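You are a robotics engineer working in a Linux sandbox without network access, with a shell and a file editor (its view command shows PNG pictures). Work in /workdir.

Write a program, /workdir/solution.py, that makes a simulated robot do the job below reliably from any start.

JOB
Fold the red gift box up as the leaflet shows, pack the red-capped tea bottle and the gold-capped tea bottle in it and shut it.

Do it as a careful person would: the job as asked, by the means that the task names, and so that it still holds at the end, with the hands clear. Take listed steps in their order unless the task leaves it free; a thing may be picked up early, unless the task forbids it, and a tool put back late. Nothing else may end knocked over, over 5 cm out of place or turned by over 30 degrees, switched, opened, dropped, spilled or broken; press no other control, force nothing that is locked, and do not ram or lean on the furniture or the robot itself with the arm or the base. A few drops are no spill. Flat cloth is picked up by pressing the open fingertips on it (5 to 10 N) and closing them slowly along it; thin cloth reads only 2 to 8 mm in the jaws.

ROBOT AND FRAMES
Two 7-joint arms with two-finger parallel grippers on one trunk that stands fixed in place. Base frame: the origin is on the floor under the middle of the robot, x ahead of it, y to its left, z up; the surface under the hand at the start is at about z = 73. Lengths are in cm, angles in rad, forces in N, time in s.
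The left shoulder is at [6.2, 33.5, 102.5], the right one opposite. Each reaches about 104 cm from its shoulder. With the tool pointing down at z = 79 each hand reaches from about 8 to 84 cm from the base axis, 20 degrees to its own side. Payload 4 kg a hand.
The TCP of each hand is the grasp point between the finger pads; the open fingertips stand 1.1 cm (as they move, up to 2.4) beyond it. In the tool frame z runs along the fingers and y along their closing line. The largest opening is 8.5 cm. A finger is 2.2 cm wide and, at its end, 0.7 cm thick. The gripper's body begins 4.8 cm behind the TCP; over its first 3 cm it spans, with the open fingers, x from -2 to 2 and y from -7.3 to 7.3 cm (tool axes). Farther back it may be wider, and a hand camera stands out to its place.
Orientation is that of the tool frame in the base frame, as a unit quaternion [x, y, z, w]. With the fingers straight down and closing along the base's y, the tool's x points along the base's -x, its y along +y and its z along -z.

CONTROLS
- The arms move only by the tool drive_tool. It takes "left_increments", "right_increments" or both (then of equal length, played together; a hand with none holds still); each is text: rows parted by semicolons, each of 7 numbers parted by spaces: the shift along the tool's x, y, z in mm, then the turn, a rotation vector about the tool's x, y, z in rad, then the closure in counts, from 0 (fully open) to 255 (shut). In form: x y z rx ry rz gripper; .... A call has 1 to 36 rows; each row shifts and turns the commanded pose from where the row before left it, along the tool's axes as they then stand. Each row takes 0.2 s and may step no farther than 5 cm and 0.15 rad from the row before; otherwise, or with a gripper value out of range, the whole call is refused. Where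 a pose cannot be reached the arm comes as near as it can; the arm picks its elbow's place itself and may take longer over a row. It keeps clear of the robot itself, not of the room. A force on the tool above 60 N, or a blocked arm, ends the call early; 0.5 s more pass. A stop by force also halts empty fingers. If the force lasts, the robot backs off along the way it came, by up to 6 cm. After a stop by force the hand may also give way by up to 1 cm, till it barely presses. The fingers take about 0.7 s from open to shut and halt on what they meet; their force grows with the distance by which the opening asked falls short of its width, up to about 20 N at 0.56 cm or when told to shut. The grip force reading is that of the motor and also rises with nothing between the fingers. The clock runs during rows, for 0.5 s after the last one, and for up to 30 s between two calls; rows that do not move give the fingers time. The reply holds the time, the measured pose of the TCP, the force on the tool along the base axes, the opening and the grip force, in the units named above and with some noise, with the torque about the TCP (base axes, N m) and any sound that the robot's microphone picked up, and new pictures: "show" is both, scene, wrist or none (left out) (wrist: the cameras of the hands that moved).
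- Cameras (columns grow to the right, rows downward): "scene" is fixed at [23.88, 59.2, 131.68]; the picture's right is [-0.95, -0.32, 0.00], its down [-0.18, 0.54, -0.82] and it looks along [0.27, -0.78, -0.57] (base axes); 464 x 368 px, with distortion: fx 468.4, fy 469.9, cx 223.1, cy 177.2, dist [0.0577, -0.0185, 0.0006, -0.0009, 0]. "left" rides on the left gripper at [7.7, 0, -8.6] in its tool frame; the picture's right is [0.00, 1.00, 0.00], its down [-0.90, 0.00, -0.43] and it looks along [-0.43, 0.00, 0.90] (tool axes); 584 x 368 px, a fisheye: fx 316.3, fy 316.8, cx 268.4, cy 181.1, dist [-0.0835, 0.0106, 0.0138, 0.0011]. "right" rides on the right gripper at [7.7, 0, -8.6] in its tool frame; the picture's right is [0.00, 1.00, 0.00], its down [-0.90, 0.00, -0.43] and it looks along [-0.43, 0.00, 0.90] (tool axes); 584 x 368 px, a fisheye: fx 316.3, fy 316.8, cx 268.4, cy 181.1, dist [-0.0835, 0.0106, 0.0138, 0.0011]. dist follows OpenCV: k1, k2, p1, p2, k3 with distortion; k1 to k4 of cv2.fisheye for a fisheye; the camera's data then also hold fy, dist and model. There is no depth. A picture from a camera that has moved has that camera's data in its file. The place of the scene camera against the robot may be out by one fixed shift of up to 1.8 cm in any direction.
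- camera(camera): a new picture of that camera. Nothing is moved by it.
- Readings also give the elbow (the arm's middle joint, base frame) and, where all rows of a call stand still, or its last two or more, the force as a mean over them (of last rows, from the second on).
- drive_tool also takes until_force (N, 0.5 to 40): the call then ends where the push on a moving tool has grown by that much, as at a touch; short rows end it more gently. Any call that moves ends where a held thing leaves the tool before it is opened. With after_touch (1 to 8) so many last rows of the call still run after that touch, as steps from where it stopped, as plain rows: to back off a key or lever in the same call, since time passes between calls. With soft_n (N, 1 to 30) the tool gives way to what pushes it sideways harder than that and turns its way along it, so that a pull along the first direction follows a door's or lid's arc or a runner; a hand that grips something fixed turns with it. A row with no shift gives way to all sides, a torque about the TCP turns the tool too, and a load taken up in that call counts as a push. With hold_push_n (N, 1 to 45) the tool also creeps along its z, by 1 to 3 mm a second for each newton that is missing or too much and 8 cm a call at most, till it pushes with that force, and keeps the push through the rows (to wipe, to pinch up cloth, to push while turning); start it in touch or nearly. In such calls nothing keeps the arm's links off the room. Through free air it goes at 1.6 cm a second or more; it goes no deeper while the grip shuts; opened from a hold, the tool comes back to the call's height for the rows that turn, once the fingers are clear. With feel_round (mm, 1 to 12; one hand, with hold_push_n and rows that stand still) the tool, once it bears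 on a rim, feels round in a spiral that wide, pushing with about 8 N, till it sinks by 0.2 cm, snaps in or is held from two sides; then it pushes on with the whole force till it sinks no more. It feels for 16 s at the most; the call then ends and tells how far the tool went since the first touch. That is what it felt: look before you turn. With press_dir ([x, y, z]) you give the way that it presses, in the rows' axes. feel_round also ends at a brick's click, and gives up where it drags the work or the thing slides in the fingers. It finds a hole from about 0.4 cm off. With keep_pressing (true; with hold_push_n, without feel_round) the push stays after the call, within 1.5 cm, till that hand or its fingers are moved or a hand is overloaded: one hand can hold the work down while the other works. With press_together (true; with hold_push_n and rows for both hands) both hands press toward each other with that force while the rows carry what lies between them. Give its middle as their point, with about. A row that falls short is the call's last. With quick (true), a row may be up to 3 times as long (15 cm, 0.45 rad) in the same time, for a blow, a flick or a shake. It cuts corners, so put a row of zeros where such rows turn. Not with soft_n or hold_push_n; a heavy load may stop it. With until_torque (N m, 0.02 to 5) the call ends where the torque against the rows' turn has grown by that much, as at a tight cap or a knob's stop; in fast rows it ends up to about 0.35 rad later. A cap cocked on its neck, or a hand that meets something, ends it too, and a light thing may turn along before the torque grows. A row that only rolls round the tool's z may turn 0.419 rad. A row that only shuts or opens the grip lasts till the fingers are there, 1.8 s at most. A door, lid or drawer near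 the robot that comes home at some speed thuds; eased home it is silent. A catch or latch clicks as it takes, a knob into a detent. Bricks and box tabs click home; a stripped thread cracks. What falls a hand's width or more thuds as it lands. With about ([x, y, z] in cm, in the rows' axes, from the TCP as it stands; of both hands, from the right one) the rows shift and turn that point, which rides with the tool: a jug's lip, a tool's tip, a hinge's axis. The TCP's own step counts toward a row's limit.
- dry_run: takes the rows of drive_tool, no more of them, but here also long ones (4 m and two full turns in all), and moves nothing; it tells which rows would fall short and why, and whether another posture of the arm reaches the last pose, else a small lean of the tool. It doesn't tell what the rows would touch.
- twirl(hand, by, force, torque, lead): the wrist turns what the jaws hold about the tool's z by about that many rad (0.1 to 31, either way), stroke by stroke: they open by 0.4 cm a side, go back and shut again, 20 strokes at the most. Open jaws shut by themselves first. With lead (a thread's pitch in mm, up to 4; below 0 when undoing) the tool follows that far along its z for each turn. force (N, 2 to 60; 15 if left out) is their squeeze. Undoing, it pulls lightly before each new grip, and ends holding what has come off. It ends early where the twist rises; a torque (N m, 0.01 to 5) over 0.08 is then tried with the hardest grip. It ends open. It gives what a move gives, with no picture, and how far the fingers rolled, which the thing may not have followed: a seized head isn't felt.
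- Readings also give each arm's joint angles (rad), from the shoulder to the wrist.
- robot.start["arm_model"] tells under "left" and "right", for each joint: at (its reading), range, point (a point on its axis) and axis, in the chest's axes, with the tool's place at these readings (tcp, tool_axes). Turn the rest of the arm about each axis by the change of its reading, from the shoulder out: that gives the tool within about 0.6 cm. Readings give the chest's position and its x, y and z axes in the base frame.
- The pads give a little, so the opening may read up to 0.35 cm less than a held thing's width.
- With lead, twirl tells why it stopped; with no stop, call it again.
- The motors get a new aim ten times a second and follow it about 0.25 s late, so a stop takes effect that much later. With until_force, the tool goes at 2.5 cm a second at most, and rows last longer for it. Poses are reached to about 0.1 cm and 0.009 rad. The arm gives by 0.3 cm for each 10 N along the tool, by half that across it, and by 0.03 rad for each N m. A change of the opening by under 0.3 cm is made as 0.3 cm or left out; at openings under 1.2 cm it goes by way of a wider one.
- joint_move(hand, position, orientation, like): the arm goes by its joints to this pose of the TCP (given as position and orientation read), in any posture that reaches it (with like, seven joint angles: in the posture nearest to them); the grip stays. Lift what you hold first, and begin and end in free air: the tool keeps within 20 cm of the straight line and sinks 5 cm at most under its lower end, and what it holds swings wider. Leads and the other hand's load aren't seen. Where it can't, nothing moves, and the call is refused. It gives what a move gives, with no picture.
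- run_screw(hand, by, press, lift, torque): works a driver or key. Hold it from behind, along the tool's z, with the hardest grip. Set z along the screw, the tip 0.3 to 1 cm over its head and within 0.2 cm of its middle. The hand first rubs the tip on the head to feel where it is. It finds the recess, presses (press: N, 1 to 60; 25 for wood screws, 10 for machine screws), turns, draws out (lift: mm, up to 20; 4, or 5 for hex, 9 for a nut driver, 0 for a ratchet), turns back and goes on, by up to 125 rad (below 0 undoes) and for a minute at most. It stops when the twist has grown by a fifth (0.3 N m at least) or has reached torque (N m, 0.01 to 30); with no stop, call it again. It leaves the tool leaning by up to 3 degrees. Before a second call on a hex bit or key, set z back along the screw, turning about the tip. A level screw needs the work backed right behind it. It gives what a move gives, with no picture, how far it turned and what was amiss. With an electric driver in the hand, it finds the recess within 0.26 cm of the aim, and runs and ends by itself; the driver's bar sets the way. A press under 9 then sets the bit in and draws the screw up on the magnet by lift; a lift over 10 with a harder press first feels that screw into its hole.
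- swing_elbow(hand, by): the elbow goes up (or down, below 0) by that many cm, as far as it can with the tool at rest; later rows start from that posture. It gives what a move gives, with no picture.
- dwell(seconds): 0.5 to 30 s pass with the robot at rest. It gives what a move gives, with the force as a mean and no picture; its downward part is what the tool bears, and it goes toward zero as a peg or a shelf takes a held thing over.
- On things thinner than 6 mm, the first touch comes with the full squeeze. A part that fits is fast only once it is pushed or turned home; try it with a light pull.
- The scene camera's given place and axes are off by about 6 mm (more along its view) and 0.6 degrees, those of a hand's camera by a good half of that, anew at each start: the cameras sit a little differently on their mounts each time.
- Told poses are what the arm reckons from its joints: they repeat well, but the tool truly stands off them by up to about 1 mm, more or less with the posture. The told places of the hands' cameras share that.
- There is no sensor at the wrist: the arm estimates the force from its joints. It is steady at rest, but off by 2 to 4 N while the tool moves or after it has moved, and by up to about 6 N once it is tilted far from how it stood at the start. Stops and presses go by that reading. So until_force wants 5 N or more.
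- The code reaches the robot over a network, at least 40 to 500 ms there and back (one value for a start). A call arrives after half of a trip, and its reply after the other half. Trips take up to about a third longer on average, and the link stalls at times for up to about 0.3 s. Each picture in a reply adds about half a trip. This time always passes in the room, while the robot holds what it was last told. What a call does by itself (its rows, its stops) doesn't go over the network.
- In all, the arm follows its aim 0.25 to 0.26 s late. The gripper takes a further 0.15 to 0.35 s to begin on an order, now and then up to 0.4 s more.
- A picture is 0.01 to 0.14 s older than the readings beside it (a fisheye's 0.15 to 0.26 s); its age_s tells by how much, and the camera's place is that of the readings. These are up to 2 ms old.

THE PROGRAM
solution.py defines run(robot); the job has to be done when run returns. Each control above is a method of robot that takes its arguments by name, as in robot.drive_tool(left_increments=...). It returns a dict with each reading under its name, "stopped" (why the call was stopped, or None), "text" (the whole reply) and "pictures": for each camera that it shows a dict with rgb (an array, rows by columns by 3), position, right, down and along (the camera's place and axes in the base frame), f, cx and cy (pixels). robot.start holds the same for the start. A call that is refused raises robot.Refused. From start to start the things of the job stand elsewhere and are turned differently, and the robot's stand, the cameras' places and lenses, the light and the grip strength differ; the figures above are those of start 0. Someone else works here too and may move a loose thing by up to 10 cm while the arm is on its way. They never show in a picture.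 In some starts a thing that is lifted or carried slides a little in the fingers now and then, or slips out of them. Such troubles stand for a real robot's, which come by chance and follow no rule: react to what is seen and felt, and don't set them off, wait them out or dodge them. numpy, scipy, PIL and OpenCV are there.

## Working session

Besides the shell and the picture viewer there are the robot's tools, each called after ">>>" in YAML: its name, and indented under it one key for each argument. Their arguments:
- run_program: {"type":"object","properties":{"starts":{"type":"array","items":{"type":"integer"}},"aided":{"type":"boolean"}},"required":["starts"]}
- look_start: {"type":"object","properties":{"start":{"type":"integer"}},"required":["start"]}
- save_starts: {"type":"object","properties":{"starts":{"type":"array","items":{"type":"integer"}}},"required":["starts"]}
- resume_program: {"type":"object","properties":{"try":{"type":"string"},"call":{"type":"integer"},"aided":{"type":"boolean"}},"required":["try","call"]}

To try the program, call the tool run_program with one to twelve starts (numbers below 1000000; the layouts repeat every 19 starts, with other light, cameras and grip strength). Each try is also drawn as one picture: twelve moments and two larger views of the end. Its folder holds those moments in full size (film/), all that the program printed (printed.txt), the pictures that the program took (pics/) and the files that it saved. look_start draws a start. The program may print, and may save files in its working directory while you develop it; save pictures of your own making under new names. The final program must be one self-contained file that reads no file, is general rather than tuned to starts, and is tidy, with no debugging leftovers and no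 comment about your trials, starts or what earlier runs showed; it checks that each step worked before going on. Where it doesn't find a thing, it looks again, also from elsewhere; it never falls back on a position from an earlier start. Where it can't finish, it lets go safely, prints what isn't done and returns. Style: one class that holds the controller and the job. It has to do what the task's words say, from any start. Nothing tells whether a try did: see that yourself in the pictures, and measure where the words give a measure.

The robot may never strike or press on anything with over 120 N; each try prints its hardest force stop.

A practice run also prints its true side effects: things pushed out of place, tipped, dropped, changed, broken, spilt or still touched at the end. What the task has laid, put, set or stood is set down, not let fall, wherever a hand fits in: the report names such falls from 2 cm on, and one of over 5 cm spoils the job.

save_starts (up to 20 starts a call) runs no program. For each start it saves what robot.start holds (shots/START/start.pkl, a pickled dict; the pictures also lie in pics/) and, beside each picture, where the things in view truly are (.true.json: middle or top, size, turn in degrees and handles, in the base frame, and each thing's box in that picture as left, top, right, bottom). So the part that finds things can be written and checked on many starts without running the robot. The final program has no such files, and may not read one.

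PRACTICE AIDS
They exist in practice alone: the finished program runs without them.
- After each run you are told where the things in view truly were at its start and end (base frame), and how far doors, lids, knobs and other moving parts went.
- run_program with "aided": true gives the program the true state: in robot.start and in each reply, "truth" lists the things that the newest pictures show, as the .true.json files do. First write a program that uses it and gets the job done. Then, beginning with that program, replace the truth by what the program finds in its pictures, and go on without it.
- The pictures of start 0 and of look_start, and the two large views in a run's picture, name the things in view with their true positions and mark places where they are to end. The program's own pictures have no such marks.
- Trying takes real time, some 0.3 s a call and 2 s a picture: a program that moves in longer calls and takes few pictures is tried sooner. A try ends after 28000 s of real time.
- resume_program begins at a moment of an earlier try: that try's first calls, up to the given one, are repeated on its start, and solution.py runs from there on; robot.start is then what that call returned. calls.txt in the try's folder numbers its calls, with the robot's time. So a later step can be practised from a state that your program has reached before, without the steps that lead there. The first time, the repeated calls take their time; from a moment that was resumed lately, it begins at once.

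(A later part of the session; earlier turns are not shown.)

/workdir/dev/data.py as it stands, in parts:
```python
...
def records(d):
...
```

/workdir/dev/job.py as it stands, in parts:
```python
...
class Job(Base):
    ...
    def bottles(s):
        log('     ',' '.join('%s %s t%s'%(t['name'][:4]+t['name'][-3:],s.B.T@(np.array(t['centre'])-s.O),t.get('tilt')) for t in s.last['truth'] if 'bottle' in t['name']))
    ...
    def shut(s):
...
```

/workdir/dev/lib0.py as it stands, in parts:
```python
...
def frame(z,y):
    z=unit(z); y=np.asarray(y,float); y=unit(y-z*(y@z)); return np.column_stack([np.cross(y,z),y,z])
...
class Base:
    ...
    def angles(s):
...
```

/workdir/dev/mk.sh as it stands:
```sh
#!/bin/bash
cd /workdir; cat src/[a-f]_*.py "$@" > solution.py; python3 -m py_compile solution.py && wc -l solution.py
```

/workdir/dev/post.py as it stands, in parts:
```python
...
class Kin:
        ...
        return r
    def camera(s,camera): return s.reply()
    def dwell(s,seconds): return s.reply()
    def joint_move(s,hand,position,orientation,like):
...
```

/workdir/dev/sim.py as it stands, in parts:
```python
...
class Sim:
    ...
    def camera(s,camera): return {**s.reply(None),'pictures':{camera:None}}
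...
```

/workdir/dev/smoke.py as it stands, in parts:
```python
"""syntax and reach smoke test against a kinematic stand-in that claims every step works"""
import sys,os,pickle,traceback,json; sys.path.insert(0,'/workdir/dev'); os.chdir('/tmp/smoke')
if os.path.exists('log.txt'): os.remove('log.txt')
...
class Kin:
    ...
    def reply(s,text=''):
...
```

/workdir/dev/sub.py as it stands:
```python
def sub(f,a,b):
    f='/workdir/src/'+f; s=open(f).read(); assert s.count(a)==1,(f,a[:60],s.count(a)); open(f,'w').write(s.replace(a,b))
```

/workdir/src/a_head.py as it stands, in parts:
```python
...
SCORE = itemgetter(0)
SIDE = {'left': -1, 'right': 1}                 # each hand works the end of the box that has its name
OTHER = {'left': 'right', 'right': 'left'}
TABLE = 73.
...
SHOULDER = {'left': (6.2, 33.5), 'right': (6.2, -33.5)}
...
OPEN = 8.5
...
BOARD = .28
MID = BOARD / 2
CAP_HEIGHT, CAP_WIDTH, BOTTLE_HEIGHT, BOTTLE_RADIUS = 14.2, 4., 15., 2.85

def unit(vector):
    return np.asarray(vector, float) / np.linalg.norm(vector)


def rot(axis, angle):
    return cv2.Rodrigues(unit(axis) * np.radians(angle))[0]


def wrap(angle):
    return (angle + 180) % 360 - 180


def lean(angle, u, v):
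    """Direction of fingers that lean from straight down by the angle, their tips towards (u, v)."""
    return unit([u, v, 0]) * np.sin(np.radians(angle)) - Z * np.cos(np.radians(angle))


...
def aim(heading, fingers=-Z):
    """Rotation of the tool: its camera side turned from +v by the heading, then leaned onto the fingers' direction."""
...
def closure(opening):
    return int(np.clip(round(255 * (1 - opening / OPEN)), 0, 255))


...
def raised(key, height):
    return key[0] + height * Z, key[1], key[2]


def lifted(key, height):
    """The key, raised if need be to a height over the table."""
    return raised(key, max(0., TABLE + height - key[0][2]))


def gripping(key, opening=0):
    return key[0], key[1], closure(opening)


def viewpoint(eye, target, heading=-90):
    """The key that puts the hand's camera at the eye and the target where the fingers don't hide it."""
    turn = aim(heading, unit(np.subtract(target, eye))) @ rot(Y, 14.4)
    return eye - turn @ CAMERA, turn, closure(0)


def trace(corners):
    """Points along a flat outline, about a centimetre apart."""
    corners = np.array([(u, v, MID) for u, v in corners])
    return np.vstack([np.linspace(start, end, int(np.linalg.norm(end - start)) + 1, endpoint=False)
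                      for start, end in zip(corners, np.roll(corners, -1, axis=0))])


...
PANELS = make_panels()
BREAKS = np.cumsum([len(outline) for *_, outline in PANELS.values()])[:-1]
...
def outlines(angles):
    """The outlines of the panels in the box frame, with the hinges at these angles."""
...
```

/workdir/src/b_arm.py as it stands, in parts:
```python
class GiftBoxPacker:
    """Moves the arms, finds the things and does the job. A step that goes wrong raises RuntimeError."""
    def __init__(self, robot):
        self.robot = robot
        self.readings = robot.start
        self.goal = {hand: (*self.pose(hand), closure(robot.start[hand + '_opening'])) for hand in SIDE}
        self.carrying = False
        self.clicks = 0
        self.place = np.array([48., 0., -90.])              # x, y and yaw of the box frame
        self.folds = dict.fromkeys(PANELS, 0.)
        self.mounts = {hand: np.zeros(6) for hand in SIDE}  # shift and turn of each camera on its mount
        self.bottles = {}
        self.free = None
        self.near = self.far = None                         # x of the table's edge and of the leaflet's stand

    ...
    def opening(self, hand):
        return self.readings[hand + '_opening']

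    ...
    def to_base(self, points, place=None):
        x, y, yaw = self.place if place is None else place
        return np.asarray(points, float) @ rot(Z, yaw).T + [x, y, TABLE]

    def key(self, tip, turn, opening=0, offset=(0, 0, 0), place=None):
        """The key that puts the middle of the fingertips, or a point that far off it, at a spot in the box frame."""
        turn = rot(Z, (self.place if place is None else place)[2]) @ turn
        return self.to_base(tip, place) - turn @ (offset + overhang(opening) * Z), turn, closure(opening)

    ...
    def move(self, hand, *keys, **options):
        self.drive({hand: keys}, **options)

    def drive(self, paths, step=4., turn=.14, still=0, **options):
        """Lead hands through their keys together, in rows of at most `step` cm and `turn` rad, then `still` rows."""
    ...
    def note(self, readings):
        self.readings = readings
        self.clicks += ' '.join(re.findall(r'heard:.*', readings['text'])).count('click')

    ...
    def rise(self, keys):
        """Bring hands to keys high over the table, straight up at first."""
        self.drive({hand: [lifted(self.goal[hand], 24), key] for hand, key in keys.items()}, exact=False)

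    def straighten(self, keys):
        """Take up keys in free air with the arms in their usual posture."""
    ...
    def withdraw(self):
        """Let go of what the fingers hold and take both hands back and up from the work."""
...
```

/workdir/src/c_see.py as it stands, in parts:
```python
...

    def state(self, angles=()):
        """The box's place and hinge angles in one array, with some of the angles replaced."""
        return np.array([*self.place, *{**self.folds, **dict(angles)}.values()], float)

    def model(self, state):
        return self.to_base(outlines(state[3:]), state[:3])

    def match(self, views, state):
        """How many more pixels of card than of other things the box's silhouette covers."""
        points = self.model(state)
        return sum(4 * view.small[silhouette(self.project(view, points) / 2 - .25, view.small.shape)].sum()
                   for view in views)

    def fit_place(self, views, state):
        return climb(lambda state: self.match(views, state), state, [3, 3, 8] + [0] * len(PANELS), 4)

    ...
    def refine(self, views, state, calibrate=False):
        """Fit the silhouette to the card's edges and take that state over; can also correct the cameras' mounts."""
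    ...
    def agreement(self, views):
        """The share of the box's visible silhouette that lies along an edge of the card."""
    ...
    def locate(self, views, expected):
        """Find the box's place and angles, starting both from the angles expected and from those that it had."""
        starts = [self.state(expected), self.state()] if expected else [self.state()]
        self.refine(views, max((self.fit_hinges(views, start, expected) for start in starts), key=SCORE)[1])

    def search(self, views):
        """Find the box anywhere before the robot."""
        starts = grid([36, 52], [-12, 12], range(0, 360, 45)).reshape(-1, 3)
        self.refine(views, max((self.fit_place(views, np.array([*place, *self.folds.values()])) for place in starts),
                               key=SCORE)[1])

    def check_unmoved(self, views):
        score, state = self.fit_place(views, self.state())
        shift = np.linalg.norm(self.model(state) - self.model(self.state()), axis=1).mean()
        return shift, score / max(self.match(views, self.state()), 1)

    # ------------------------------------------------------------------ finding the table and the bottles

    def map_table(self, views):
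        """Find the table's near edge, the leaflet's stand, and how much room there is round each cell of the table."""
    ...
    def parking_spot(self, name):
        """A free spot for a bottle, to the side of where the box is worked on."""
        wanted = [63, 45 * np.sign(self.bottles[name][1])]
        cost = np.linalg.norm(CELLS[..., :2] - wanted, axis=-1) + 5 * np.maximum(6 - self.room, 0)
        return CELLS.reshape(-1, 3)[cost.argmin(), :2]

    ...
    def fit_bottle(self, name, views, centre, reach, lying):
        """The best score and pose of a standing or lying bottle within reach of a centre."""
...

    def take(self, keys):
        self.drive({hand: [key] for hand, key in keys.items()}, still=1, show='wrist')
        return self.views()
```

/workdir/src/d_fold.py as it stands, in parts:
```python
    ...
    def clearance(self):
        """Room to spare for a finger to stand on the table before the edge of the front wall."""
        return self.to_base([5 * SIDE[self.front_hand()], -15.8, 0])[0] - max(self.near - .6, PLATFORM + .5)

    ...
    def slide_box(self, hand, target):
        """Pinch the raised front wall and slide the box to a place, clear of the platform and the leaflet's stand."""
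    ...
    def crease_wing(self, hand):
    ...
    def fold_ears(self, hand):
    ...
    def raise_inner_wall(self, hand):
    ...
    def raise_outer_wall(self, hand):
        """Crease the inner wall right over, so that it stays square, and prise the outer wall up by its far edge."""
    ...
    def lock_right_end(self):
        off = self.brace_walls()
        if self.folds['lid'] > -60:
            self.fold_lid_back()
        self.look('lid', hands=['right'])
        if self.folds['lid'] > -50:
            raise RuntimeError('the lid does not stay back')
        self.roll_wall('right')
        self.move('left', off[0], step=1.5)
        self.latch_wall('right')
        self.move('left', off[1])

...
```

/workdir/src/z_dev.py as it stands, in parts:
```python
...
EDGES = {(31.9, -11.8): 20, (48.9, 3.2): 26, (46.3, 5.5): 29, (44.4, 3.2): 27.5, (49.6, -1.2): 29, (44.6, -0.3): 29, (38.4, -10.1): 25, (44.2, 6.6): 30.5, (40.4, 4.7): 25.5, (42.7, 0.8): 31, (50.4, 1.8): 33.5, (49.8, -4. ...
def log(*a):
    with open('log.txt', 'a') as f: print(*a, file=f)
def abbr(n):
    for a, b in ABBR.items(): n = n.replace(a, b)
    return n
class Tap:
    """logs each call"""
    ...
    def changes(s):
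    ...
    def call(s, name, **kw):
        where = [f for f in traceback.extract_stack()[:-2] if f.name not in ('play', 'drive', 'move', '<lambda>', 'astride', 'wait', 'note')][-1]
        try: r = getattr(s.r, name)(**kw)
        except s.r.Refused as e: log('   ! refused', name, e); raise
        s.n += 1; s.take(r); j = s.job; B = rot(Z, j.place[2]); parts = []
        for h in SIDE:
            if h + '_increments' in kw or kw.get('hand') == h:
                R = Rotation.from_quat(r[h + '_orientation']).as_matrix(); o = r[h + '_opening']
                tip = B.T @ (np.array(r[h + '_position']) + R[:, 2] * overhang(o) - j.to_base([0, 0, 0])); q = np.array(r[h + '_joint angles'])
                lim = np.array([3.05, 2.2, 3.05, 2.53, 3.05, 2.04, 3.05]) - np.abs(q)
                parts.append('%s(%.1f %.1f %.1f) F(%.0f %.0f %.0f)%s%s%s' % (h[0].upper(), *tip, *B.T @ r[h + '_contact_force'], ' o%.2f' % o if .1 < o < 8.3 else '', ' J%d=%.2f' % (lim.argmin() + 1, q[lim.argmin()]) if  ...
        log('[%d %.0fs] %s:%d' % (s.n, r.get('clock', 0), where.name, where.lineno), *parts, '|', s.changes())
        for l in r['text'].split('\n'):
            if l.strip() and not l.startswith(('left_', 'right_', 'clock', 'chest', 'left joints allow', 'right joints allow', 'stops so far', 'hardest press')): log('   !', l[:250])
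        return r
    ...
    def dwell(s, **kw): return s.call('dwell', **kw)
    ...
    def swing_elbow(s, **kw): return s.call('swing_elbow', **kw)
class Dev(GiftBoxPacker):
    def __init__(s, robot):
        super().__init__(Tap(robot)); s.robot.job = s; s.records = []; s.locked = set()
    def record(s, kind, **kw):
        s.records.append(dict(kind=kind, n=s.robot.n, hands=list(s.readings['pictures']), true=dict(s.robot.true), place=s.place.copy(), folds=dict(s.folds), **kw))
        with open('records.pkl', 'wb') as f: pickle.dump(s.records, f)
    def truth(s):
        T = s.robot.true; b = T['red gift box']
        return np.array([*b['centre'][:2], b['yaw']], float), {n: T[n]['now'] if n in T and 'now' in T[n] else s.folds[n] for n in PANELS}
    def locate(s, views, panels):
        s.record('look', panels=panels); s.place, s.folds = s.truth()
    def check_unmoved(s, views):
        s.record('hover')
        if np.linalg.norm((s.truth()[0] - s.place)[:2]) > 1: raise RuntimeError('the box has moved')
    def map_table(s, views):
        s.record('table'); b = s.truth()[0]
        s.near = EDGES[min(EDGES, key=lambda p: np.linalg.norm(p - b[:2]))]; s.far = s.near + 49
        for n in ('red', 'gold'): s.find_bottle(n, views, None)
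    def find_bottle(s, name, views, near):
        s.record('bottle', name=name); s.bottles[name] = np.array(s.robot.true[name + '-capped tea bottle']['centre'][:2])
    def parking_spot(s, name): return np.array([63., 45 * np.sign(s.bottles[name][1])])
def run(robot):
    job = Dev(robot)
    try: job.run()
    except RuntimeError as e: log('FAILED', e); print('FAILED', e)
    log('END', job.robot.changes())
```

```bash
cd /workdir; python3 - <<'E'
import sys; sys.path.insert(0,'/workdir/dev')
from sub import sub
s=open('src/c_see.py').read()
a=s.index('    def check_unmoved'); b=s.index('    # ------------------------------------------------------------------ finding the table')
s=s[:a]+'''    def check_unmoved(self, views):
        score, state = self.fit_place(views, self.state())
        shift = np.linalg.norm(self.model(state) - self.model(self.state()), axis=1).mean()
        if shift > .9 and score > 1.012 * self.match(views, self.state()):
            raise RuntimeError('the box has moved')

'''+s[b:]
a=s.index('    def take')
s=s[:a]+'''    def find_bottle(self, name, views, centre=(55, 0), reach=55):
        """Note the pose of a bottle, if it is seen within reach of a centre; tells whether it was."""
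        score, pose = self.fit_bottle(name, views, centre, reach, lying=False)
        if score < .35:
            score, pose = max((score, pose), self.fit_bottle(name, views, centre, reach, lying=True), key=SCORE)
        if score > .2:
            self.bottles[name] = pose
        return score > .2

    # ------------------------------------------------------------------ looking

    def take(self, keys):
        """Pictures from keys high over the table."""
        self.rise(keys)
        self.straighten(keys)
        self.drive({hand: [key] for hand, key in keys.items()}, still=1, show='wrist', exact=False)
        return self.views()

    def view_box(self, ahead=6., turn=0, hands=SIDE):
        target = self.to_base([0, ahead, 3])
        eyes = {'left': target + [-8, 24, 40], 'right': target + [2, -24, 40]}
        return self.take({hand: viewpoint(eyes[hand], target, turn * SIDE[hand] - 90) for hand in hands})

    def view_sides(self, x):
        return self.take({hand: viewpoint(np.array([x, -33 * side, 124]), [x + 10, -38 * side, TABLE])
                          for hand, side in SIDE.items()})

    def look(self, expected=(), hands=SIDE):
        """Locate the box; where its outline doesn't fit, search for it and look again, also from another side."""
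        loops = np.split(outlines(self.state(expected)[3:]), BREAKS)
        ahead = max([6] + [loop[:, 1].mean() / 2 + 1 for name, loop in zip(PANELS, loops) if name in expected])
        folds = self.folds
        for turn in (0, 0, 120):
            views = self.view_box(ahead, turn, hands)
            self.locate(views, expected)
            if self.agreement(views) > .45:
                return views
            self.folds = folds
            self.search(views)
            self.folds = folds
        raise RuntimeError('the box is not found in the shape that it should have')

    def approach(self, paths):
        """Bring hands over the box, and make sure that it is still where it was seen."""
        self.drive(paths, still=1, show='wrist')
        self.check_unmoved(self.views())

    def watch(self, hand):
        """The same check, by the camera of a hand that waits."""
        self.note(self.robot.camera(camera=hand))
        self.check_unmoved(self.views())

    def seek_bottle(self, name):
        for take in (lambda: self.view_sides(50), self.view_box, lambda: self.view_sides(60),
                     lambda: self.view_sides(36), lambda: self.view_box(turn=120)):
            if self.find_bottle(name, take()):
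                return
        raise RuntimeError(f'the {name}-capped bottle is not found')

    def survey(self):
        """Find the flat blank, correct the cameras by it, and find the bottles and the free room on the table."""
        self.rise({hand: gripping(lifted(key, 33)) for hand, key in self.goal.items()})
        for _ in range(3):
            pairs = [self.view_box()]
            self.search(pairs[0])
            pairs += [self.look(), self.view_box(turn=120), self.view_sides(50)]
            views = sum(pairs, [])
            self.refine(views, self.state(), calibrate=True)
            if min(map(self.agreement, pairs)) > .45:
                break
            self.mounts = {hand: np.zeros(6) for hand in SIDE}
        for name in ('gold', 'red'):
            if not self.find_bottle(name, views):
                self.seek_bottle(name)
        self.map_table(views)

'''
open('src/c_see.py','w').write(s)
sub('b_arm.py','''        self.bottles = {}
        self.free = None
''','''        self.bottles = {}                                   # x, y, tilt and heading of each
        self.room = None                                    # free room round each cell of the table
''')
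sub('d_fold.py',"self.look('lid', hands=['right'])","self.look({'lid': -68}, hands=['right'])")
sub('a_head.py',"CAP_HEIGHT, CAP_WIDTH,","LOCKED = ('outer wall', 'wall top', 'inner wall', 'back ear', 'front ear')\nCAP_HEIGHT, CAP_WIDTH,")
E
cat > src/e_bottle.py <<'E'
    # ------------------------------------------------------------------ the bottles

    def bottle_hand(self, name):
        return 'left' if self.bottles[name][1] > 0 else 'right'

    def lying(self, name):
        return self.bottles[name][2] > 45

    def spot_in_box(self, name):
        """Where the middle of a bottle is in the box frame."""
        return (self.bottles[name][:2] - self.place[:2]) @ rot(Z, self.place[2])[:2, :2]

    def in_box(self, name):
        return np.all(np.abs(self.spot_in_box(name)) < [8, 5.5])

    def holds_cap(self, hand):
        return abs(self.opening(hand) - CAP_WIDTH) < .5

    def grip_cap(self, hand, key):
        self.move(hand, gripping(key))
        if not self.holds_cap(hand):
            self.move(hand, gripping(key, 6))
            raise RuntimeError('the cap is not between the fingers')

    def hover(self, hand, name, key):
        """Look at a bottle from a key over it, and follow it till it is seen twice in the same place."""
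        for _ in range(4):
            before = self.bottles[name]
            self.move(hand, key(), still=1, show='wrist')
            if not self.find_bottle(name, self.views(), before, 13) or self.bottles[name][2] != before[2]:
                break
            if np.linalg.norm((self.bottles[name] - before)[:2]) < 1.5:
                return
        raise RuntimeError('the bottle is not as it was seen')

    def carry(self, name, route, floor=0.):
        """Take a standing bottle by its cap along a route of spots and heights, and stand it at the last."""
        hand = self.bottle_hand(name)
        distance = np.linalg.norm(self.bottles[name][:2] - SHOULDER[hand])
        turn = aim(-90, lean(np.clip(1.5 * (distance - 55), 0, 45), 1, 0))

        def over(spot, height, opening=0):
            return np.array([*spot[:2], TABLE + CAP_HEIGHT + .1 + height]) - .6 * turn[:, 2], turn, closure(opening)

        def set_down(spot, height):
            self.move(hand, over(spot, height), step=.4, still=1)
            self.carrying = False
            self.move(hand, over(spot, height, 6))
            self.move(hand, over(spot, 9, 6))

        self.hover(hand, name, lambda: over(self.bottles[name], 12, OPEN))
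        start, ground = self.bottles[name], BOARD * self.in_box(name)
        self.move(hand, over(start, 5, OPEN), over(start, ground, OPEN), still=1)
        self.grip_cap(hand, over(start, ground))
        self.carrying, passed = True, [over(start, ground + .8)]
        try:
            self.move(hand, *passed, step=2.5)
            for spot, height in route:
                if height > 5 > passed[-1][0][2] - TABLE - CAP_HEIGHT:
                    self.watch(OTHER[hand])
                self.move(hand, over(spot, height), step=2.5)
                passed.append(over(spot, height))
            set_down(route[-1][0], floor)
        except RuntimeError:
            if self.carrying and self.holds_cap(hand):
                self.move(hand, *passed[::-1], step=2.5)
                set_down(start, ground)
            raise
        finally:
            self.carrying = False
        self.bottles[name] = np.array([*route[-1][0][:2], 0, 0])

    def stand_in_box(self, name, spot):
        beside, inside = self.to_base([15 * SIDE[self.bottle_hand(name)], spot[1] - 1, 0]), self.to_base([*spot, 0])
        way_in = [] if self.in_box(name) else [(beside, .8), (beside, 8.6), (inside, 8.6)]
        self.carry(name, way_in + [(inside, 1)], BOARD)

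    def lay_down(self, name, v):
        """Tip a bottle that stands in the box over by its cap, till it lies along the box at v."""
        spot = self.spot_in_box(name)

        def at(angle, opening=0., back=0.):
            late = np.clip((angle - 45) / 45, 0, 1)
            cap = [np.interp(angle, [0, 50, 90], [spot[0], -6.2, BOTTLE_HEIGHT / 2 - CAP_HEIGHT]),
                   spot[1] + late * (v - spot[1]),
                   BOARD + np.interp(angle, [0, 10, 80, 90], [0, .4, .4, 0])
                   + CAP_HEIGHT * np.cos(np.radians(angle)) + BOTTLE_RADIUS * np.sin(np.radians(angle))]
            turn = rot(Y, -angle) @ rot(Z, -15 * np.sign(v) * late) @ np.column_stack([Z, Y, -X])
            return gripping(self.key(cap + turn[:, 2] * (1 - back), turn, CAP_WIDTH), opening)

        self.move('right', raised(at(0, 6, 8), 8), at(0, 6, 8))
        self.watch('left')
        self.move('right', at(0, 6), still=1)
        self.grip_cap('right', at(0))
        self.move('right', *map(at, (*np.arange(7.5, 60, 7.5), *range(60, 91, 5))), step=1.2, turn=.1, still=1)
        self.move('right', at(90, 4.6), still=2)
        self.move('right', at(90, 4.6, 5), at(90, 4.6, 14), step=2)

    def stand_up(self, name):
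        """Raise a bottle that lies on the table by its cap, over the rim of its foot."""
        hand = self.bottle_hand(name)

        def at(angle, opening=0., back=0.):
            x, y, _, heading = self.bottles[name]
            along = rot(Z, heading) @ X
            slant = 33 - 9 * along[:2] @ unit(np.subtract((x, y), SHOULDER[hand]))
            sideways = min(heading + 90, heading - 90, key=lambda side: abs(wrap(side + 90 - 30 * SIDE[hand])))
            tipping = rot(np.cross(along, Z), angle)
            turn = tipping @ aim(sideways, lean(slant, *-along[:2]))
            cap = [x, y, TABLE] - BOTTLE_HEIGHT / 2 * along + tipping @ (CAP_HEIGHT * along + BOTTLE_RADIUS * Z)
            return cap - (back + .6) * turn[:, 2], turn, closure(opening)

        self.hover(hand, name, lambda: raised(at(0, OPEN, 8), 12))
        self.move(hand, at(0, 7, 8), at(0, 7), still=1)
        self.grip_cap(hand, at(0))
        self.move(hand, *map(at, np.linspace(0, 90, 13)), step=1.2, turn=.1, still=1)
        self.move(hand, at(90, 7))
        self.move(hand, at(90, 7, 5), raised(at(90, 7, 5), 8))

E
cat > src/f_job.py <<'E'
    # ------------------------------------------------------------------ the job

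    def attempt(self, what, step, look, done, tries=4):
        """Do a step and look, till it is seen to have worked."""
        for _ in range(tries):
            if done():
                return
            try:
                step()
            except RuntimeError as trouble:
                print(f'While trying to {what}: {trouble}.')
                self.withdraw()
            look()
        if not done():
            raise RuntimeError(f'could not {what}')

    def fold(self, what, step, angles, slack=16, along=()):
        """Attempt a step that has to bring hinges to these angles, less the slack; others move along with them."""
        self.attempt(what, step, lambda: self.look({**angles, **dict(along)}),
                     lambda: all(self.folds[name] > angle - slack for name, angle in angles.items()))

    def shift(self, hand, x, y):
        target = np.array([x, y, -90.])
        self.attempt('slide the box into place', lambda: self.slide_box(hand(), target), self.look,
                     lambda: np.linalg.norm((self.place - target)[:2]) < 2 and abs(wrap(self.place[2] + 90)) < 4)

    def park(self, name):
        spot = self.parking_spot(name)
        self.attempt(f'put the {name}-capped bottle aside',
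                     lambda: self.stand_up(name) if self.lying(name) else self.carry(name, [(spot, .8)]),
                     lambda: self.seek_bottle(name),
                     lambda: np.linalg.norm(self.bottles[name][:2] - spot) < 3 and not self.lying(name), tries=6)

    def clear_table(self):
        for name in list(self.bottles):
            self.park(name)
        self.look()

    def form_box(self):
        self.attempt('draw the blank onto the table', self.drag_blank, self.look, lambda: self.clearance() > 0)
        self.fold('fold the front wall up', self.fold_front_wall, {'front wall': 74})
        self.shift(self.front_hand, min(max(38, self.near + 5), self.far - 40), 6)
        self.fold('crease the tuck', self.crease_tuck, {'tuck': 82})
        for hand in SIDE:
            self.fold(f'crease the {hand} wing', lambda: self.crease_wing(hand), {hand + ' wing': 93})
        self.fold('fold the back wall up', self.fold_back_wall, {'back wall': 69})
        self.shift(lambda: 'right', min(50, self.far - 20), 0)
        for hand in ('right', 'left'):
            self.fold(f'fold the {hand} ears in', lambda: self.fold_ears(hand),
                      {hand + ' back ear': 88, hand + ' front ear': 88})
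        for hand, lock in (('right', self.lock_right_end), ('left', self.lock_left_end)):
            self.fold(f'raise the {hand} inner wall', lambda: self.raise_inner_wall(hand), {hand + ' inner wall': 59})
            self.fold(f'raise the {hand} outer wall', lambda: self.raise_outer_wall(hand),
                      {hand + ' outer wall': 42, hand + ' inner wall': 94})
            square = [f'{hand} {name}' for name in LOCKED] + ['front wall', 'back wall']
            self.fold(f'lock the {hand} end', lock, {hand + ' outer wall': 90}, 10,
                      {**dict.fromkeys(square, 90), 'lid': -68})

    def pack(self, name, spot, v):
        """Stand a bottle at a spot in the box and lay it down at v."""
        def step():
            if self.lying(name):
                self.stand_up(name)
            elif np.linalg.norm(self.spot_in_box(name) - spot) < 1.2:
                self.lay_down(name, v)
            else:
                self.stand_in_box(name, spot)

        def look():
            if not self.find_bottle(name, self.look(), self.place, 12):
                self.seek_bottle(name)
                self.look()

        self.attempt(f'pack the {name}-capped bottle', step, look, lambda: self.lying(name) and self.in_box(name), 8)

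    def pack_bottles(self):
        first, second = sorted(self.bottles, key=lambda name: self.bottles[name][1])
        self.pack(first, (5, .5), 3)
        free = -np.sign(self.spot_in_box(first)[1])
        self.pack(second, (5, 3.2 * free), 2.7 * free)

    def shut_box(self):
        self.fold('bring the lid over', self.bring_lid_over, {'lid': 8}, along={'tuck': self.folds['tuck']})
        self.fold('shut the lid', self.shut_lid, {'lid': 91}, 6, {'tuck': 88})

    def run(self):
        stages = {'find the things': self.survey, 'make room': self.clear_table, 'fold the box up': self.form_box,
                  'pack the bottles': self.pack_bottles, 'shut the box': self.shut_box}
        for what, stage in list(stages.items()):
            try:
                stage()
            except RuntimeError as trouble:
                self.withdraw()
                print(f'Stopped: {trouble}. Not done: {", ".join(stages)}.')
                return
            del stages[what]
        print('The box is folded up, packed with both bottles and shut.')


def run(robot):
    GiftBoxPacker(robot).run()
E
cat dev/smoke.py; cat dev/sim.py | head -70
```

```text
"""syntax and reach smoke test against a kinematic stand-in that claims every step works"""
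import sys,os,pickle,traceback,json; sys.path.insert(0,'/workdir/dev'); os.chdir('/tmp/smoke')
if os.path.exists('log.txt'): os.remove('log.txt')
exec(open('/workdir/solution.py').read())
from kin import Arm
from lay import things
class Kin:
    class Refused(Exception): pass
    def __init__(s,n):
        st=pickle.load(open('/workdir/shots/%d/start.pkl'%n,'rb')); s.th=things(n); s.job=None
        s.arm={h:Arm(st,h) for h in SIDE}; s.q={h:np.array(st[h+'_joint angles']) for h in SIDE}; s.g={h:0 for h in SIDE}
        s.cmd={h:(np.array(st[h+'_position']),Rotation.from_quat(st[h+'_orientation']).as_matrix()) for h in SIDE}; s.t=0; s.start=s.reply()
    def reply(s,text=''):
        names=[f.name for f in traceback.extract_stack()]; T=s.th
        def put(k,v): T['red gift box '+k]={'name':'red gift box '+k,'now':v}
        for fn,d in dict(fold_front_wall={'front wall':75},crease_tuck={'tuck':78},fold_back_wall={'back wall':68},fold_lid_back={'lid':-68},bring_lid_over={'lid':15},shut_lid={'lid':90}).items():
            if fn in names: [put(k,v) for k,v in d.items()]
        f=sys._getframe()
        while f:
            d=dict(crease_wing={' wing':93},fold_ears={' back ear':88,' front ear':88},raise_inner_wall={' inner wall':59},raise_outer_wall={' inner wall':92,' outer wall':42},latch_wall={' inner wall':90,' outer wall':90,' wall top':90}).get(f.f_code.co_name,{})
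            if f.f_code.co_name!='at' or 1:
                for k,v in d.items():
                    if f.f_code.co_name=='fold_ears' and 'off' not in f.f_locals: continue
                    put(f.f_locals['hand']+k,v)
            if f.f_code.co_name=='slide_box' and 'places' in f.f_locals and f.f_locals['self'].place is f.f_locals['places'][-1]:
                p=f.f_locals['target']; T['red gift box']={**T['red gift box'],'centre':[p[0],p[1],73],'yaw':p[2]}
            if f.f_code.co_name=='drag_blank' and 'ahead' in f.f_locals: T['red gift box']={**T['red gift box'],'centre':list(f.f_locals['ahead'][0]-f.f_locals['down'][0]+[*f.f_locals['self'].place[:2],73])} if f.f_lineno>f.f_code.co_firstlineno+5 else T['red gift box']
            if f.f_code.co_name=='carry' and 'over' in f.f_locals:
                n=f.f_locals['name']+'-capped tea bottle'; T[n]={**T[n],'centre':[*f.f_locals['spots'][-1][:2],80]}
            f=f.f_back
        r={'stopped':None,'clock':s.t,'text':text+('\nheard: click, click' if 'latch_wall' in names else ''),'pictures':{},'truth':list(T.values())}
        for h in SIDE:
            o=8.52*(1-s.g[h]/255)
            if s.g[h]==255 and ({'pick','lay_down'}&set(names)): o=4
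            if s.g[h]==255 and ({'slide_box','fold_back_wall'}&set(names)): o=.25
            r[h+'_position']=list(s.cmd[h][0]); r[h+'_orientation']=list(Rotation.from_matrix(s.cmd[h][1]).as_quat()); r[h+'_opening']=o; r[h+'_contact_force']=[0,0,0]; r[h+'_joint angles']=s.q[h]; r[h+'_elbow']=s.arm[h].fk(s.q[h])[2][3]
        return r
    def dwell(s,seconds): s.t+=seconds; return s.reply()
    def joint_move(s,hand,position,orientation,like):
        p,R=np.array(position),Rotation.from_quat(orientation).as_matrix(); A=s.arm[hand]
        q,e=A.ik(p,R,like,pref=np.array(like),it=150); s.q[hand],e=A.ik(p,R,q); s.cmd[hand]=(p,R); s.t+=2; return s.reply()
    def drive_tool(s,left_increments=None,right_increments=None,**kw):
        text=''
        for h,t in zip(SIDE,(left_increments,right_increments)):
            worst=0
            for r in (t.split(';') if t else []):
                r=np.array(r.split(),float); p,R=s.cmd[h]; s.cmd[h]=(p+R@r[:3]/10,R@Rotation.from_rotvec(r[3:6]).as_matrix()); s.g[h]=r[6]
                assert np.linalg.norm(r[:3])<=50 and np.linalg.norm(r[3:6])<=.15,r
                s.q[h],e=s.arm[h].ik(*s.cmd[h],s.q[h],it=15); worst=max(worst,e)
            if worst>.3: text+='\nshort %s %.1f %s'%(h,worst,s.q[h])
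        s.t+=.5+.2*len((left_increments or right_increments).split(';')); return s.reply(text)
for n in map(int,sys.argv[1:]): log('=== layout',n); run(Kin(n))
"""My own rough model of the cell, for planning clearances offline."""
import numpy as np, mujoco, pickle, json, cv2, sys, os
from scipy.spatial import ConvexHull
from scipy.spatial.transform import Rotation as Rot
sys.path.insert(0,'/workdir/dev')
from kin import Arm
from PIL import Image
HANDS=('left','right')
PAR=dict(mu_f=.4,mu_t=.4,mu_b=.4,k=.15,yld=25,fl=0.002,dens=.06,hull=True,bm=.3,lim=None)
T=.28
def s_(v): return ' '.join('%.5f'%x for x in np.ravel(v))
class Model:
    def __init__(s,par): s.assets=[]; s.n=0; s.par=par
    def mesh(s,V,attr=''):
        s.n+=1; s.assets.append('<mesh name="m%d" vertex="%s"/>'%(s.n,s_(np.array(V)/100)))
        return '<geom type="mesh" mesh="m%d" %s/>'%(s.n,attr)
    def box(s,lo,hi,attr=''):
        lo,hi=np.array(lo,float),np.array(hi,float)
        return '<geom type="box" pos="%s" size="%s" %s/>'%(s_((lo+hi)/200),s_(abs(hi-lo)/200),attr)
    def hand(s,h,i):
        A='class="hand%d"'%i
        def disc(y,z,r,x): return [(a*x,y+r*np.cos(t),z+r*np.sin(t)) for a in(-1,1) for t in np.arange(8)*np.pi/4+np.pi/8]
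        ring=lambda r,z:[(r*np.cos(t),r*np.sin(t),z) for t in np.arange(10)*np.pi/5]
        x='<body name="%s" gravcomp="1"><freejoint name="%s"/><inertial pos="0 0 0" mass="2" diaginertia=".02 .02 .02"/><site name="%s_tcp"/>'%(h,h,h)
        x+=s.mesh(ring(3.75,-10.2)+ring(3.75,-14)+[(a*1.6,b*2.3,-4.9) for a in(-1,1) for b in(-1,1)]+[(a*1.6,b*4.2,-8.2) for a in(-1,1) for b in(-1,1)],A+' name="%s_palm"'%h)
        x+=s.mesh(ring(3.9,-14)+ring(4.2,-33),A+' name="%s_wrist" rgba=".8 .8 .8 1"'%h)
        x+=s.box([-5.6,-1.7,-12.4],[-3,1.7,-8.4],A+' name="%s_plug"'%h)
        x+=s.mesh([(a,b*1.3,c) for a,c in((6.3,-9.1),(8.6,-8.0),(9.9,-10.8),(7.7,-11.9),(3.7,-12.8),(3.7,-11.6)) for b in(-1,1)],A+' name="%s_cam"'%h)
        x+=s.mesh([(a,b*4.5,c) for a,c in((3,-15),(8.5,-16),(8.5,-19),(3,-22)) for b in(-1,1)],A+' name="%s_vis" rgba=".8 .8 .8 1"'%h)
        for sd,q in(('a','1 0 0 0'),('b','0 0 0 1')):
            n=h+sd; J='axis="1 0 0" damping=".05" armature=".002"'
            x+='<body quat="%s" gravcomp="1"><joint name="%s" pos="0 .0132 -.0775" %s/><inertial pos="0 .03 -.05" mass=".03" diaginertia="1e-5 1e-5 1e-5"/>'%(q,n,J)
            x+=s.mesh(disc(1.32,-7.75,.6,1.9)+disc(5.02,-3.35,.55,1.7),A+' name="%s_link"'%n)
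            x+='<body gravcomp="1"><joint name="%sf" pos="0 .0502 -.0335" %s/><inertial pos="0 .05 -.02" mass=".03" diaginertia="1e-5 1e-5 1e-5"/>'%(n,J)
            x+=s.box([-1.1,4.26,-2.65],[1.1,4.98,1.1],A+' name="%s_pad" rgba=".45 .45 .45 1"'%n)
            back=[(a*.7,b,c) for a in(-1,1) for b in(4.9,5.55) for c in(.55,-3)]
            kn=disc(5.02,-3.35,.55,1.3)+disc(6.82,-4,.5,1.3)
            if s.par['hull']: x+=s.mesh(back+kn,A+' name="%s_back"'%n)
            else: x+=s.mesh(back,A+' name="%s_back"'%n)+s.mesh(kn,A+' name="%s_kn"'%n)
            x+='</body></body>'
            x+='<body quat="%s" gravcomp="1"><joint name="%sd" pos="0 .0306 -.0835" %s/><inertial pos="0 .05 -.07" mass=".03" diaginertia="1e-5 1e-5 1e-5"/>'%(q,n,J)
            x+=s.mesh(disc(6.21,-8.76,.55,1.6)+disc(6.82,-4,.5,1.6),A+' name="%s_coup"'%n)+s.mesh(disc(3.06,-8.35,.7,.6)+disc(6.21,-8.5,.7,.6),A+' name="%s_drv"'%n)+'</body>'
        return x+'</body><body name="%s_m" mocap="true"><site name="%s_aim"/></body>'%(h,h)
    def blank(s):
        def slab(P,name):
            P=np.array(P,float)
            if P.shape==(2,2): return s.box([*P[0],-T/2],[*P[1],T/2],'class="card" name="%s"'%name)
            return s.mesh([(a,b,c) for a,b in P for c in(-T/2,T/2)],'class="card" name="%s"'%name)
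        s.joints=[]
        def flap(name,piv,ax,P,inner=''):
            s.joints.append(name)
            return '<body name="%s"><joint name="%s" pos="%s 0" axis="%s" class="crease"/>%s%s</body>'%(name,name,s_(np.array(piv)/100),s_(ax),slab(P,name),inner)
        x='<body name="box"><freejoint name="box"/>'+slab([[-9.6,-6.7],[9.6,6.7]],'base')
        fe='';be='';wi=''
        for g,n in((-1,'left'),(1,'right')):
            m=lambda P:[(g*a,b) for a,b in P]; ax=[0,-g,0]
            ear=[(9.3,7.05),(15.2,7.1),(15.5,7.4),(15.5,11.6),(13.3,13.0),(9.3,13.2)]
            be+=flap(n+' back ear',[g*9.3,10],ax,m(ear)); fe+=flap(n+' front ear',[g*9.3,-10],ax,m([(a,-b) for a,b in ear]))
            wi+=flap(n+' lid wing',[g*8.5,20],ax,m([(8.5,13.7),(10,14.1),(12.4,16.4),(14.1,19.2),(14.1,23.8),(8.5,25.9)]))
            inn=flap(n+' inner wall',[g*17.02,0],ax,m([(17.02,-6.4),(23.5,-6.1),(23.5,6.1),(17.02,6.4)]))
            x+=flap(n+' outer wall',[g*9.62,0],ax,m([(9.62,-6.75),(16.33,6.75)]),flap(n+' wall top',[g*16.33,0],ax,m([(16.33,-6.4),(17.02,6.4)]),inn))
        x+=flap('front wall',[0,-6.7],[-1,0,0],[[-9.3,-13.3],[9.3,-6.7]],fe)
        tuck=flap('tuck flap',[0,26.45],[1,0,0],[(-7.95,26.45),(7.95,26.45),(7.95,31.2),(7.5,32.1),(6.6,32.5),(-6.6,32.5),(-7.5,32.1),(-7.95,31.2)])
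        x+=flap('back wall',[0,6.7],[1,0,0],[[-9.3,6.7],[9.3,13.4]],be+flap('lid',[0,13.4],[1,0,0],[[-8.5,13.4],[8.5,26.45]],wi+tuck))
        return x+'</body>'
    def bottle(s,n,col):
        x='<body name="%s"><freejoint name="%s"/><inertial pos="0 0 -.012" mass="%g" diaginertia="5e-4 5e-4 1.2e-4"/>'%(n,n,s.par['bm'])
        x+='<geom class="bot" name="%s_body" type="cylinder" size=".0285 .054" pos="0 0 -.019" rgba=".8 .8 .3 1"/>'%n
        x+=s.mesh([(r*np.cos(t),r*np.sin(t),z) for r,z in((2.8,3.5),(1.8,5.5)) for t in np.arange(12)*np.pi/6],'class="bot" name="%s_sh" rgba=".8 .8 .3 1"'%n)
        return x+'<geom class="bot" name="%s_cap" type="cylinder" size=".0197 .011" pos="0 0 .066" rgba="%s"/></body>'%(n,col)
```

```bash
cd /workdir; cp src/z_dev.py dev/z_dev_truth.py; python3 - <<'E'
s=open('src/z_dev.py').read()
a=s.index('EDGES ='); b=s.index('def log(')
s=s[:a]+s[b:]
a=s.index('class Dev('); b=s.index('def state(')
s=s[:a]+'''class Dev(GiftBoxPacker):
    def __init__(s, robot):
        super().__init__(Tap(robot)); s.robot.job = s; s.records = []
    def record(s, kind, **kw):
        s.records.append(dict(kind=kind, n=s.robot.n, hands=list(s.readings['pictures']), true=dict(s.robot.true), place=s.place.copy(), folds=dict(s.folds), mounts=dict(s.mounts), bottles=dict(s.bottles),
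                              readings={k: v for k, v in s.readings.items() if k.endswith(('_position', '_orientation', '_opening'))}, **kw))
        with open('records.pkl', 'wb') as f: pickle.dump(s.records, f)
    def truth(s):
        T = s.robot.true
        if 'red gift box' not in T: return s.place, s.folds
        b = T['red gift box']
        return np.array([*b['centre'][:2], b['yaw']], float), {n: T[n]['now'] if n in T and 'now' in T[n] else s.folds[n] for n in PANELS}
    def views(s):
        s.record('views'); return super().views()
    def locate(s, views, expected):
        s.record('look', expected=dict(expected)); super().locate(views, expected); p, f = s.truth(); e = s.place - p
        log('    V box %.1f,%.1f,%.1f err %.2f %.2f %.1f agree %.2f' % (*s.place, e[0], e[1], wrap(e[2]), s.agreement(views)), *['%s=%.0f(%.0f)' % (abbr(n), s.folds[n], f[n]) for n in PANELS if n in expected and len(expected) < 4 or abs(f[n] - s.folds[n]) > 10 or 'outer' in n and n in expected])
    def check_unmoved(s, views):
        score, state = s.fit_place(views, s.state())
        log('    V hover shift %.2f gain %.3f' % (np.linalg.norm(s.model(state) - s.model(s.state()), axis=1).mean(), score / max(s.match(views, s.state()), 1)))
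        super().check_unmoved(views)
    def map_table(s, views):
        super().map_table(views); log('    V table', s.near, s.far, s.mounts)
    def fit_bottle(s, name, views, centre, reach, lying):
        r = super().fit_bottle(name, views, centre, reach, lying); t = s.robot.true.get(name + '-capped tea bottle')
        log('    V bottle', name, '%.2f' % r[0], r[1], t and 'err %.2f' % np.linalg.norm(r[1][:2] - t['centre'][:2])); return r
_print = print
def print(*a): _print(*a); log('PRINT', *a)
def run(robot):
    job = Dev(robot); job.run(); log('END', job.robot.changes())
def resume(robot, closed=()):
    s = Dev(robot)
    for c in ('scene', 'left', 'right'): s.robot.camera(camera=c)
    s.place, s.folds = s.truth(); s.far = 76; s.near = 27
    for h in SIDE:
        if s.goal[h][2] > 238 and s.opening(h) < .5: s.goal[h] = (*s.goal[h][:2], 255)
    return s
'''+s[b:]
s=s.replace("'wait', 'note')","'wait', 'note', 'grip_cap')")
open('src/z_dev.py','w').write(s)
s=open('dev/smoke.py').read()
s=s.replace('''            if f.f_code.co_name=='carry' and 'over' in f.f_locals:
                n=f.f_locals['name']+'-capped tea bottle'; T[n]={**T[n],'centre':[*f.f_locals['spots'][-1][:2],80]}
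''','''            if f.f_code.co_name=='carry' and 'passed' in f.f_locals:
                n=f.f_locals['name']+'-capped tea bottle'; T[n]={**T[n],'centre':[*f.f_locals['route'][-1][0][:2],80]}
            if f.f_code.co_name=='lay_down':
                n=f.f_locals['name']+'-capped tea bottle'; T[n]={**T[n],'centre':f.f_locals['self'].to_base([0,f.f_locals['v'],3]),'tilt':90}
''').replace("{'pick','lay_down'}","{'carry','lay_down','stand_up'}").replace("    def dwell(","    def camera(s,camera): return s.reply()\n    def dwell(")
s=s.replace("for n in map(int,sys.argv[1:])",'''class Dev(Dev):
    def views(s): return []
    def locate(s,v,e): s.place,s.folds=s.truth()
    def search(s,v): s.place,s.folds=s.truth()
    def refine(s,*a,**k): pass
    def agreement(s,v): return 1
    def check_unmoved(s,v): pass
    def record(s,*a,**k): pass
    def map_table(s,v): s.near=NEAR[LAY]; s.far=s.near+50
    def parking_spot(s,n): return np.array([63,45 if s.bottles[n][1]>0 else -39.])
    def find_bottle(s,n,*a):
        t=s.robot.true[n+'-capped tea bottle']; s.bottles[n]=np.array([*t['centre'][:2],t['tilt'],0]); return True
NEAR=[20,25,30,30,30,30,25,30,25,30,35,35,25,35,25,35,25,30,30]
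for n in map(int,sys.argv[1:])''').replace(": log('=== layout',n);",": LAY=n; log('=== layout',n);")
open('dev/smoke.py','w').write(s)
E
dev/mk.sh src/z_dev.py; time python3 dev/smoke.py 0 13 14; grep -B1 "short\|===" /tmp/smoke/log.txt | cut -c1-170 | head -40
```

```text
1297 solution.py
Stopped: the box is not found in the shape that it should have. Not done: find the things, make room, fold the box up, pack the bottles, shut the box.
Stopped: the box is not found in the shape that it should have. Not done: find the things, make room, fold the box up, pack the bottles, shut the box.
Stopped: the box is not found in the shape that it should have. Not done: find the things, make room, fold the box up, pack the bottles, shut the box.
=== layout 0
--
[2 6s] rise:329 L(-17.4 -4.5 31.6) F(0 0 0) R(17.6 2.7 32.4) F(0 0 0) J7=-3.05 | 
   ! short right 71.4 [ 0.51  0.99  1.73  0.99 -1.38  2.04 -3.05]
--
END 
=== layout 13
--
[2 7s] rise:329 L(-17.4 -4.5 31.6) F(0 0 0) R(17.6 2.7 32.4) F(0 0 0) J7=-3.05 | 
   ! short right 71.3 [ 0.51  0.99  1.73  0.99 -1.38  2.04 -3.05]
--
END 
=== layout 14Traceback (most recent call last):
  File "<stdin>", line 4, in <module>
ValueError: substring not found

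real	0m4.272s
user	0m4.114s
sys	0m0.148s
```

```bash
cd /workdir; python3 - <<'E'
import sys; sys.path.insert(0,'/workdir/dev')
from sub import sub
sub('c_see.py','''    def view_box(self, ahead=6., turn=0, hands=SIDE):
        target = self.to_base([0, ahead, 3])
        eyes = {'left': target + [-8, 24, 40], 'right': target + [2, -24, 40]}
        return self.take({hand: viewpoint(eyes[hand], target, turn * SIDE[hand] - 90) for hand in hands})

    def view_sides(self, x):
        return self.take({hand: viewpoint(np.array([x, -33 * side, 124]), [x + 10, -38 * side, TABLE])
                          for hand, side in SIDE.items()})
''','''    def lookouts(self, ahead=6., turn=0, hands=SIDE):
        target = self.to_base([0, ahead, 3])
        eyes = {'left': target + [-8, 24, 40], 'right': target + [2, -24, 40]}
        return {hand: viewpoint(eyes[hand], target, turn * SIDE[hand] - 90) for hand in hands}
''')
sub('a_head.py','''def trace(''','''def side_viewpoints(x):
    """Keys from which each hand's camera overlooks its side of the table."""
    return {hand: viewpoint(np.array([x, -33 * side, TABLE + 51]), [x + 10, -38 * side, TABLE])
            for hand, side in SIDE.items()}


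def trace(''')
sub('c_see.py','self.view_box(ahead, turn, hands)','self.take(self.lookouts(ahead, turn, hands))')
sub('c_see.py','''        for take in (lambda: self.view_sides(50), self.view_box, lambda: self.view_sides(60),
                     lambda: self.view_sides(36), lambda: self.view_box(turn=120)):
            if self.find_bottle(name, take()):
''','''        for keys in (side_viewpoints(52), self.lookouts(), side_viewpoints(62), side_viewpoints(38),
                     self.lookouts(turn=120)):
            if self.find_bottle(name, self.take(keys)):
''')
sub('c_see.py','''        for _ in range(3):
            pairs = [self.view_box()]
''','''        self.straighten(self.lookouts())
        for _ in range(3):
            pairs = [self.take(self.lookouts())]
''')
sub('c_see.py','self.view_box(turn=120), self.view_sides(50)]','self.take(self.lookouts(turn=120)), self.take(side_viewpoints(52))]')
s=open('src/z_dev.py').read()
a=s.index('EDGES ='); b=s.index('def log(')
s=s[:a]+s[b:]
a=s.index('class Dev(')
s=s[:a]+'''class Dev(GiftBoxPacker):
    def __init__(s, robot):
        super().__init__(Tap(robot)); s.robot.job = s; s.records = []
    def record(s, kind, **kw):
        s.records.append(dict(kind=kind, n=s.robot.n, hands=list(s.readings['pictures']), true=dict(s.robot.true), place=s.place.copy(), folds=dict(s.folds), mounts=dict(s.mounts), bottles=dict(s.bottles),
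                              readings={k: v for k, v in s.readings.items() if k.endswith(('_position', '_orientation', '_opening'))}, **kw))
        with open('records.pkl', 'wb') as f: pickle.dump(s.records, f)
    def truth(s):
        T = s.robot.true
        if 'red gift box' not in T: return s.place, s.folds
        b = T['red gift box']
        return np.array([*b['centre'][:2], b['yaw']], float), {n: T[n]['now'] if n in T and 'now' in T[n] else s.folds[n] for n in PANELS}
    def views(s):
        s.record('views'); return super().views()
    def locate(s, views, expected):
        s.record('look', expected=dict(expected)); super().locate(views, expected); p, f = s.truth(); e = s.place - p
        log('    V box %.1f,%.1f,%.1f err %.2f %.2f %.1f agree %.2f' % (*s.place, e[0], e[1], wrap(e[2]), s.agreement(views)), *['%s=%.0f(%.0f)' % (abbr(n), s.folds[n], f[n]) for n in PANELS if n in expected and len(expected) < 4 or abs(f[n] - s.folds[n]) > 10 or 'outer' in n and n in expected])
    def check_unmoved(s, views):
        score, state = s.fit_place(views, s.state())
        log('    V hover shift %.2f gain %.3f' % (np.linalg.norm(s.model(state) - s.model(s.state()), axis=1).mean(), score / max(s.match(views, s.state()), 1)))
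        super().check_unmoved(views)
    def map_table(s, views):
        super().map_table(views); log('    V table', s.near, s.far, s.mounts)
    def fit_bottle(s, name, views, centre, reach, lying):
        r = super().fit_bottle(name, views, centre, reach, lying); t = s.robot.true.get(name + '-capped tea bottle')
        log('    V bottle', name, '%.2f' % r[0], r[1], t and 'err %.2f' % np.linalg.norm(r[1][:2] - t['centre'][:2])); return r
_print = print
def print(*a): _print(*a); log('PRINT', *a)
def run(robot):
    job = Dev(robot); job.run(); log('END', job.robot.changes())
'''
s=s.replace("'wait', 'note')","'wait', 'note', 'grip_cap')")
open('src/z_dev.py','w').write(s)
s=open('dev/smoke.py').read()
s=s.replace('''            if f.f_code.co_name=='carry' and 'over' in f.f_locals:
                n=f.f_locals['name']+'-capped tea bottle'; T[n]={**T[n],'centre':[*f.f_locals['spots'][-1][:2],80]}
''','''            if f.f_code.co_name=='carry' and 'passed' in f.f_locals:
                n=f.f_locals['name']+'-capped tea bottle'; T[n]={**T[n],'centre':[*f.f_locals['route'][-1][0][:2],80]}
            if f.f_code.co_name=='lay_down':
                n=f.f_locals['name']+'-capped tea bottle'; T[n]={**T[n],'centre':f.f_locals['self'].to_base([0,f.f_locals['v'],3]),'tilt':90}
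''').replace("{'pick','lay_down'}","{'carry','lay_down','stand_up'}").replace("    def dwell(","    def camera(s,camera): return s.reply()\n    def dwell(")
s=s.replace("for n in map(int,sys.argv[1:])",'''class Dev(Dev):
    def views(s): return []
    def locate(s,v,e): s.place,s.folds=s.truth()
    def search(s,v): s.place,s.folds=s.truth()
    def refine(s,*a,**k): pass
    def agreement(s,v): return 1
    def check_unmoved(s,v): pass
    def record(s,*a,**k): pass
    def map_table(s,v): s.near=NEAR[LAY]; s.far=s.near+50
    def parking_spot(s,n): return np.array([63,45 if s.bottles[n][1]>0 else -39.])
    def find_bottle(s,n,*a):
        t=s.robot.true[n+'-capped tea bottle']; s.bottles[n]=np.array([*t['centre'][:2],t['tilt'],0]); return True
NEAR=[20,25,30,30,30,30,25,30,25,30,35,35,25,35,25,35,25,30,30]
for n in map(int,sys.argv[1:])''').replace(": log('=== layout',n);",": LAY=n; log('=== layout',n);")
open('dev/smoke.py','w').write(s)
E
dev/mk.sh src/z_dev.py; time python3 dev/smoke.py 0 13 14; grep -B1 "short\|===" /tmp/smoke/log.txt | cut -c1-170 | head -40
```

```text
1303 solution.pyTraceback (most recent call last):
  File "/workdir/dev/smoke.py", line 68, in <module>
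    for n in map(int,sys.argv[1:]): LAY=n; log('=== layout',n); run(Kin(n))
                                           ~~~^^^^^^^^^^^^^^^^
  File "<string>", line 1232, in log
TypeError: print() got an unexpected keyword argument 'file'

real	0m0.596s
user	0m0.664s
sys	0m0.082s
```

```bash
cd /workdir; sed -i "s/with open('log.txt', 'a') as f: print(\*a, file=f)/with open('log.txt', 'a') as f: _print(*a, file=f)/" src/z_dev.py; dev/mk.sh src/z_dev.py; time python3 dev/smoke.py 0 13 14; grep -B1 "short\|===" /tmp/smoke/log.txt | cut -c1-170 | head -40
```

```text
1303 solution.py
The box is folded up, packed with both bottles and shut.
The box is folded up, packed with both bottles and shut.
The box is folded up, packed with both bottles and shut.
=== layout 0
--
END 
=== layout 13
--
[79 145s] prise:645 L(-4.0 34.9 1.0) F(0 0 0) | 
   ! short left 2.5 [ 0.33  1.38  0.1   0.28 -0.1   1.48 -0.31]
--
END 
=== layout 14
--
[73 140s] rise:335 L(-17.4 -4.5 31.6) F(0 0 0) J3=3.05 R(17.6 2.7 32.4) F(0 0 0) | 
   ! short left 0.8 [ 2.26  0.44  3.05  2.33 -0.73  1.39  0.93]
real	0m14.859s
user	0m14.887s
sys	0m0.126s
```

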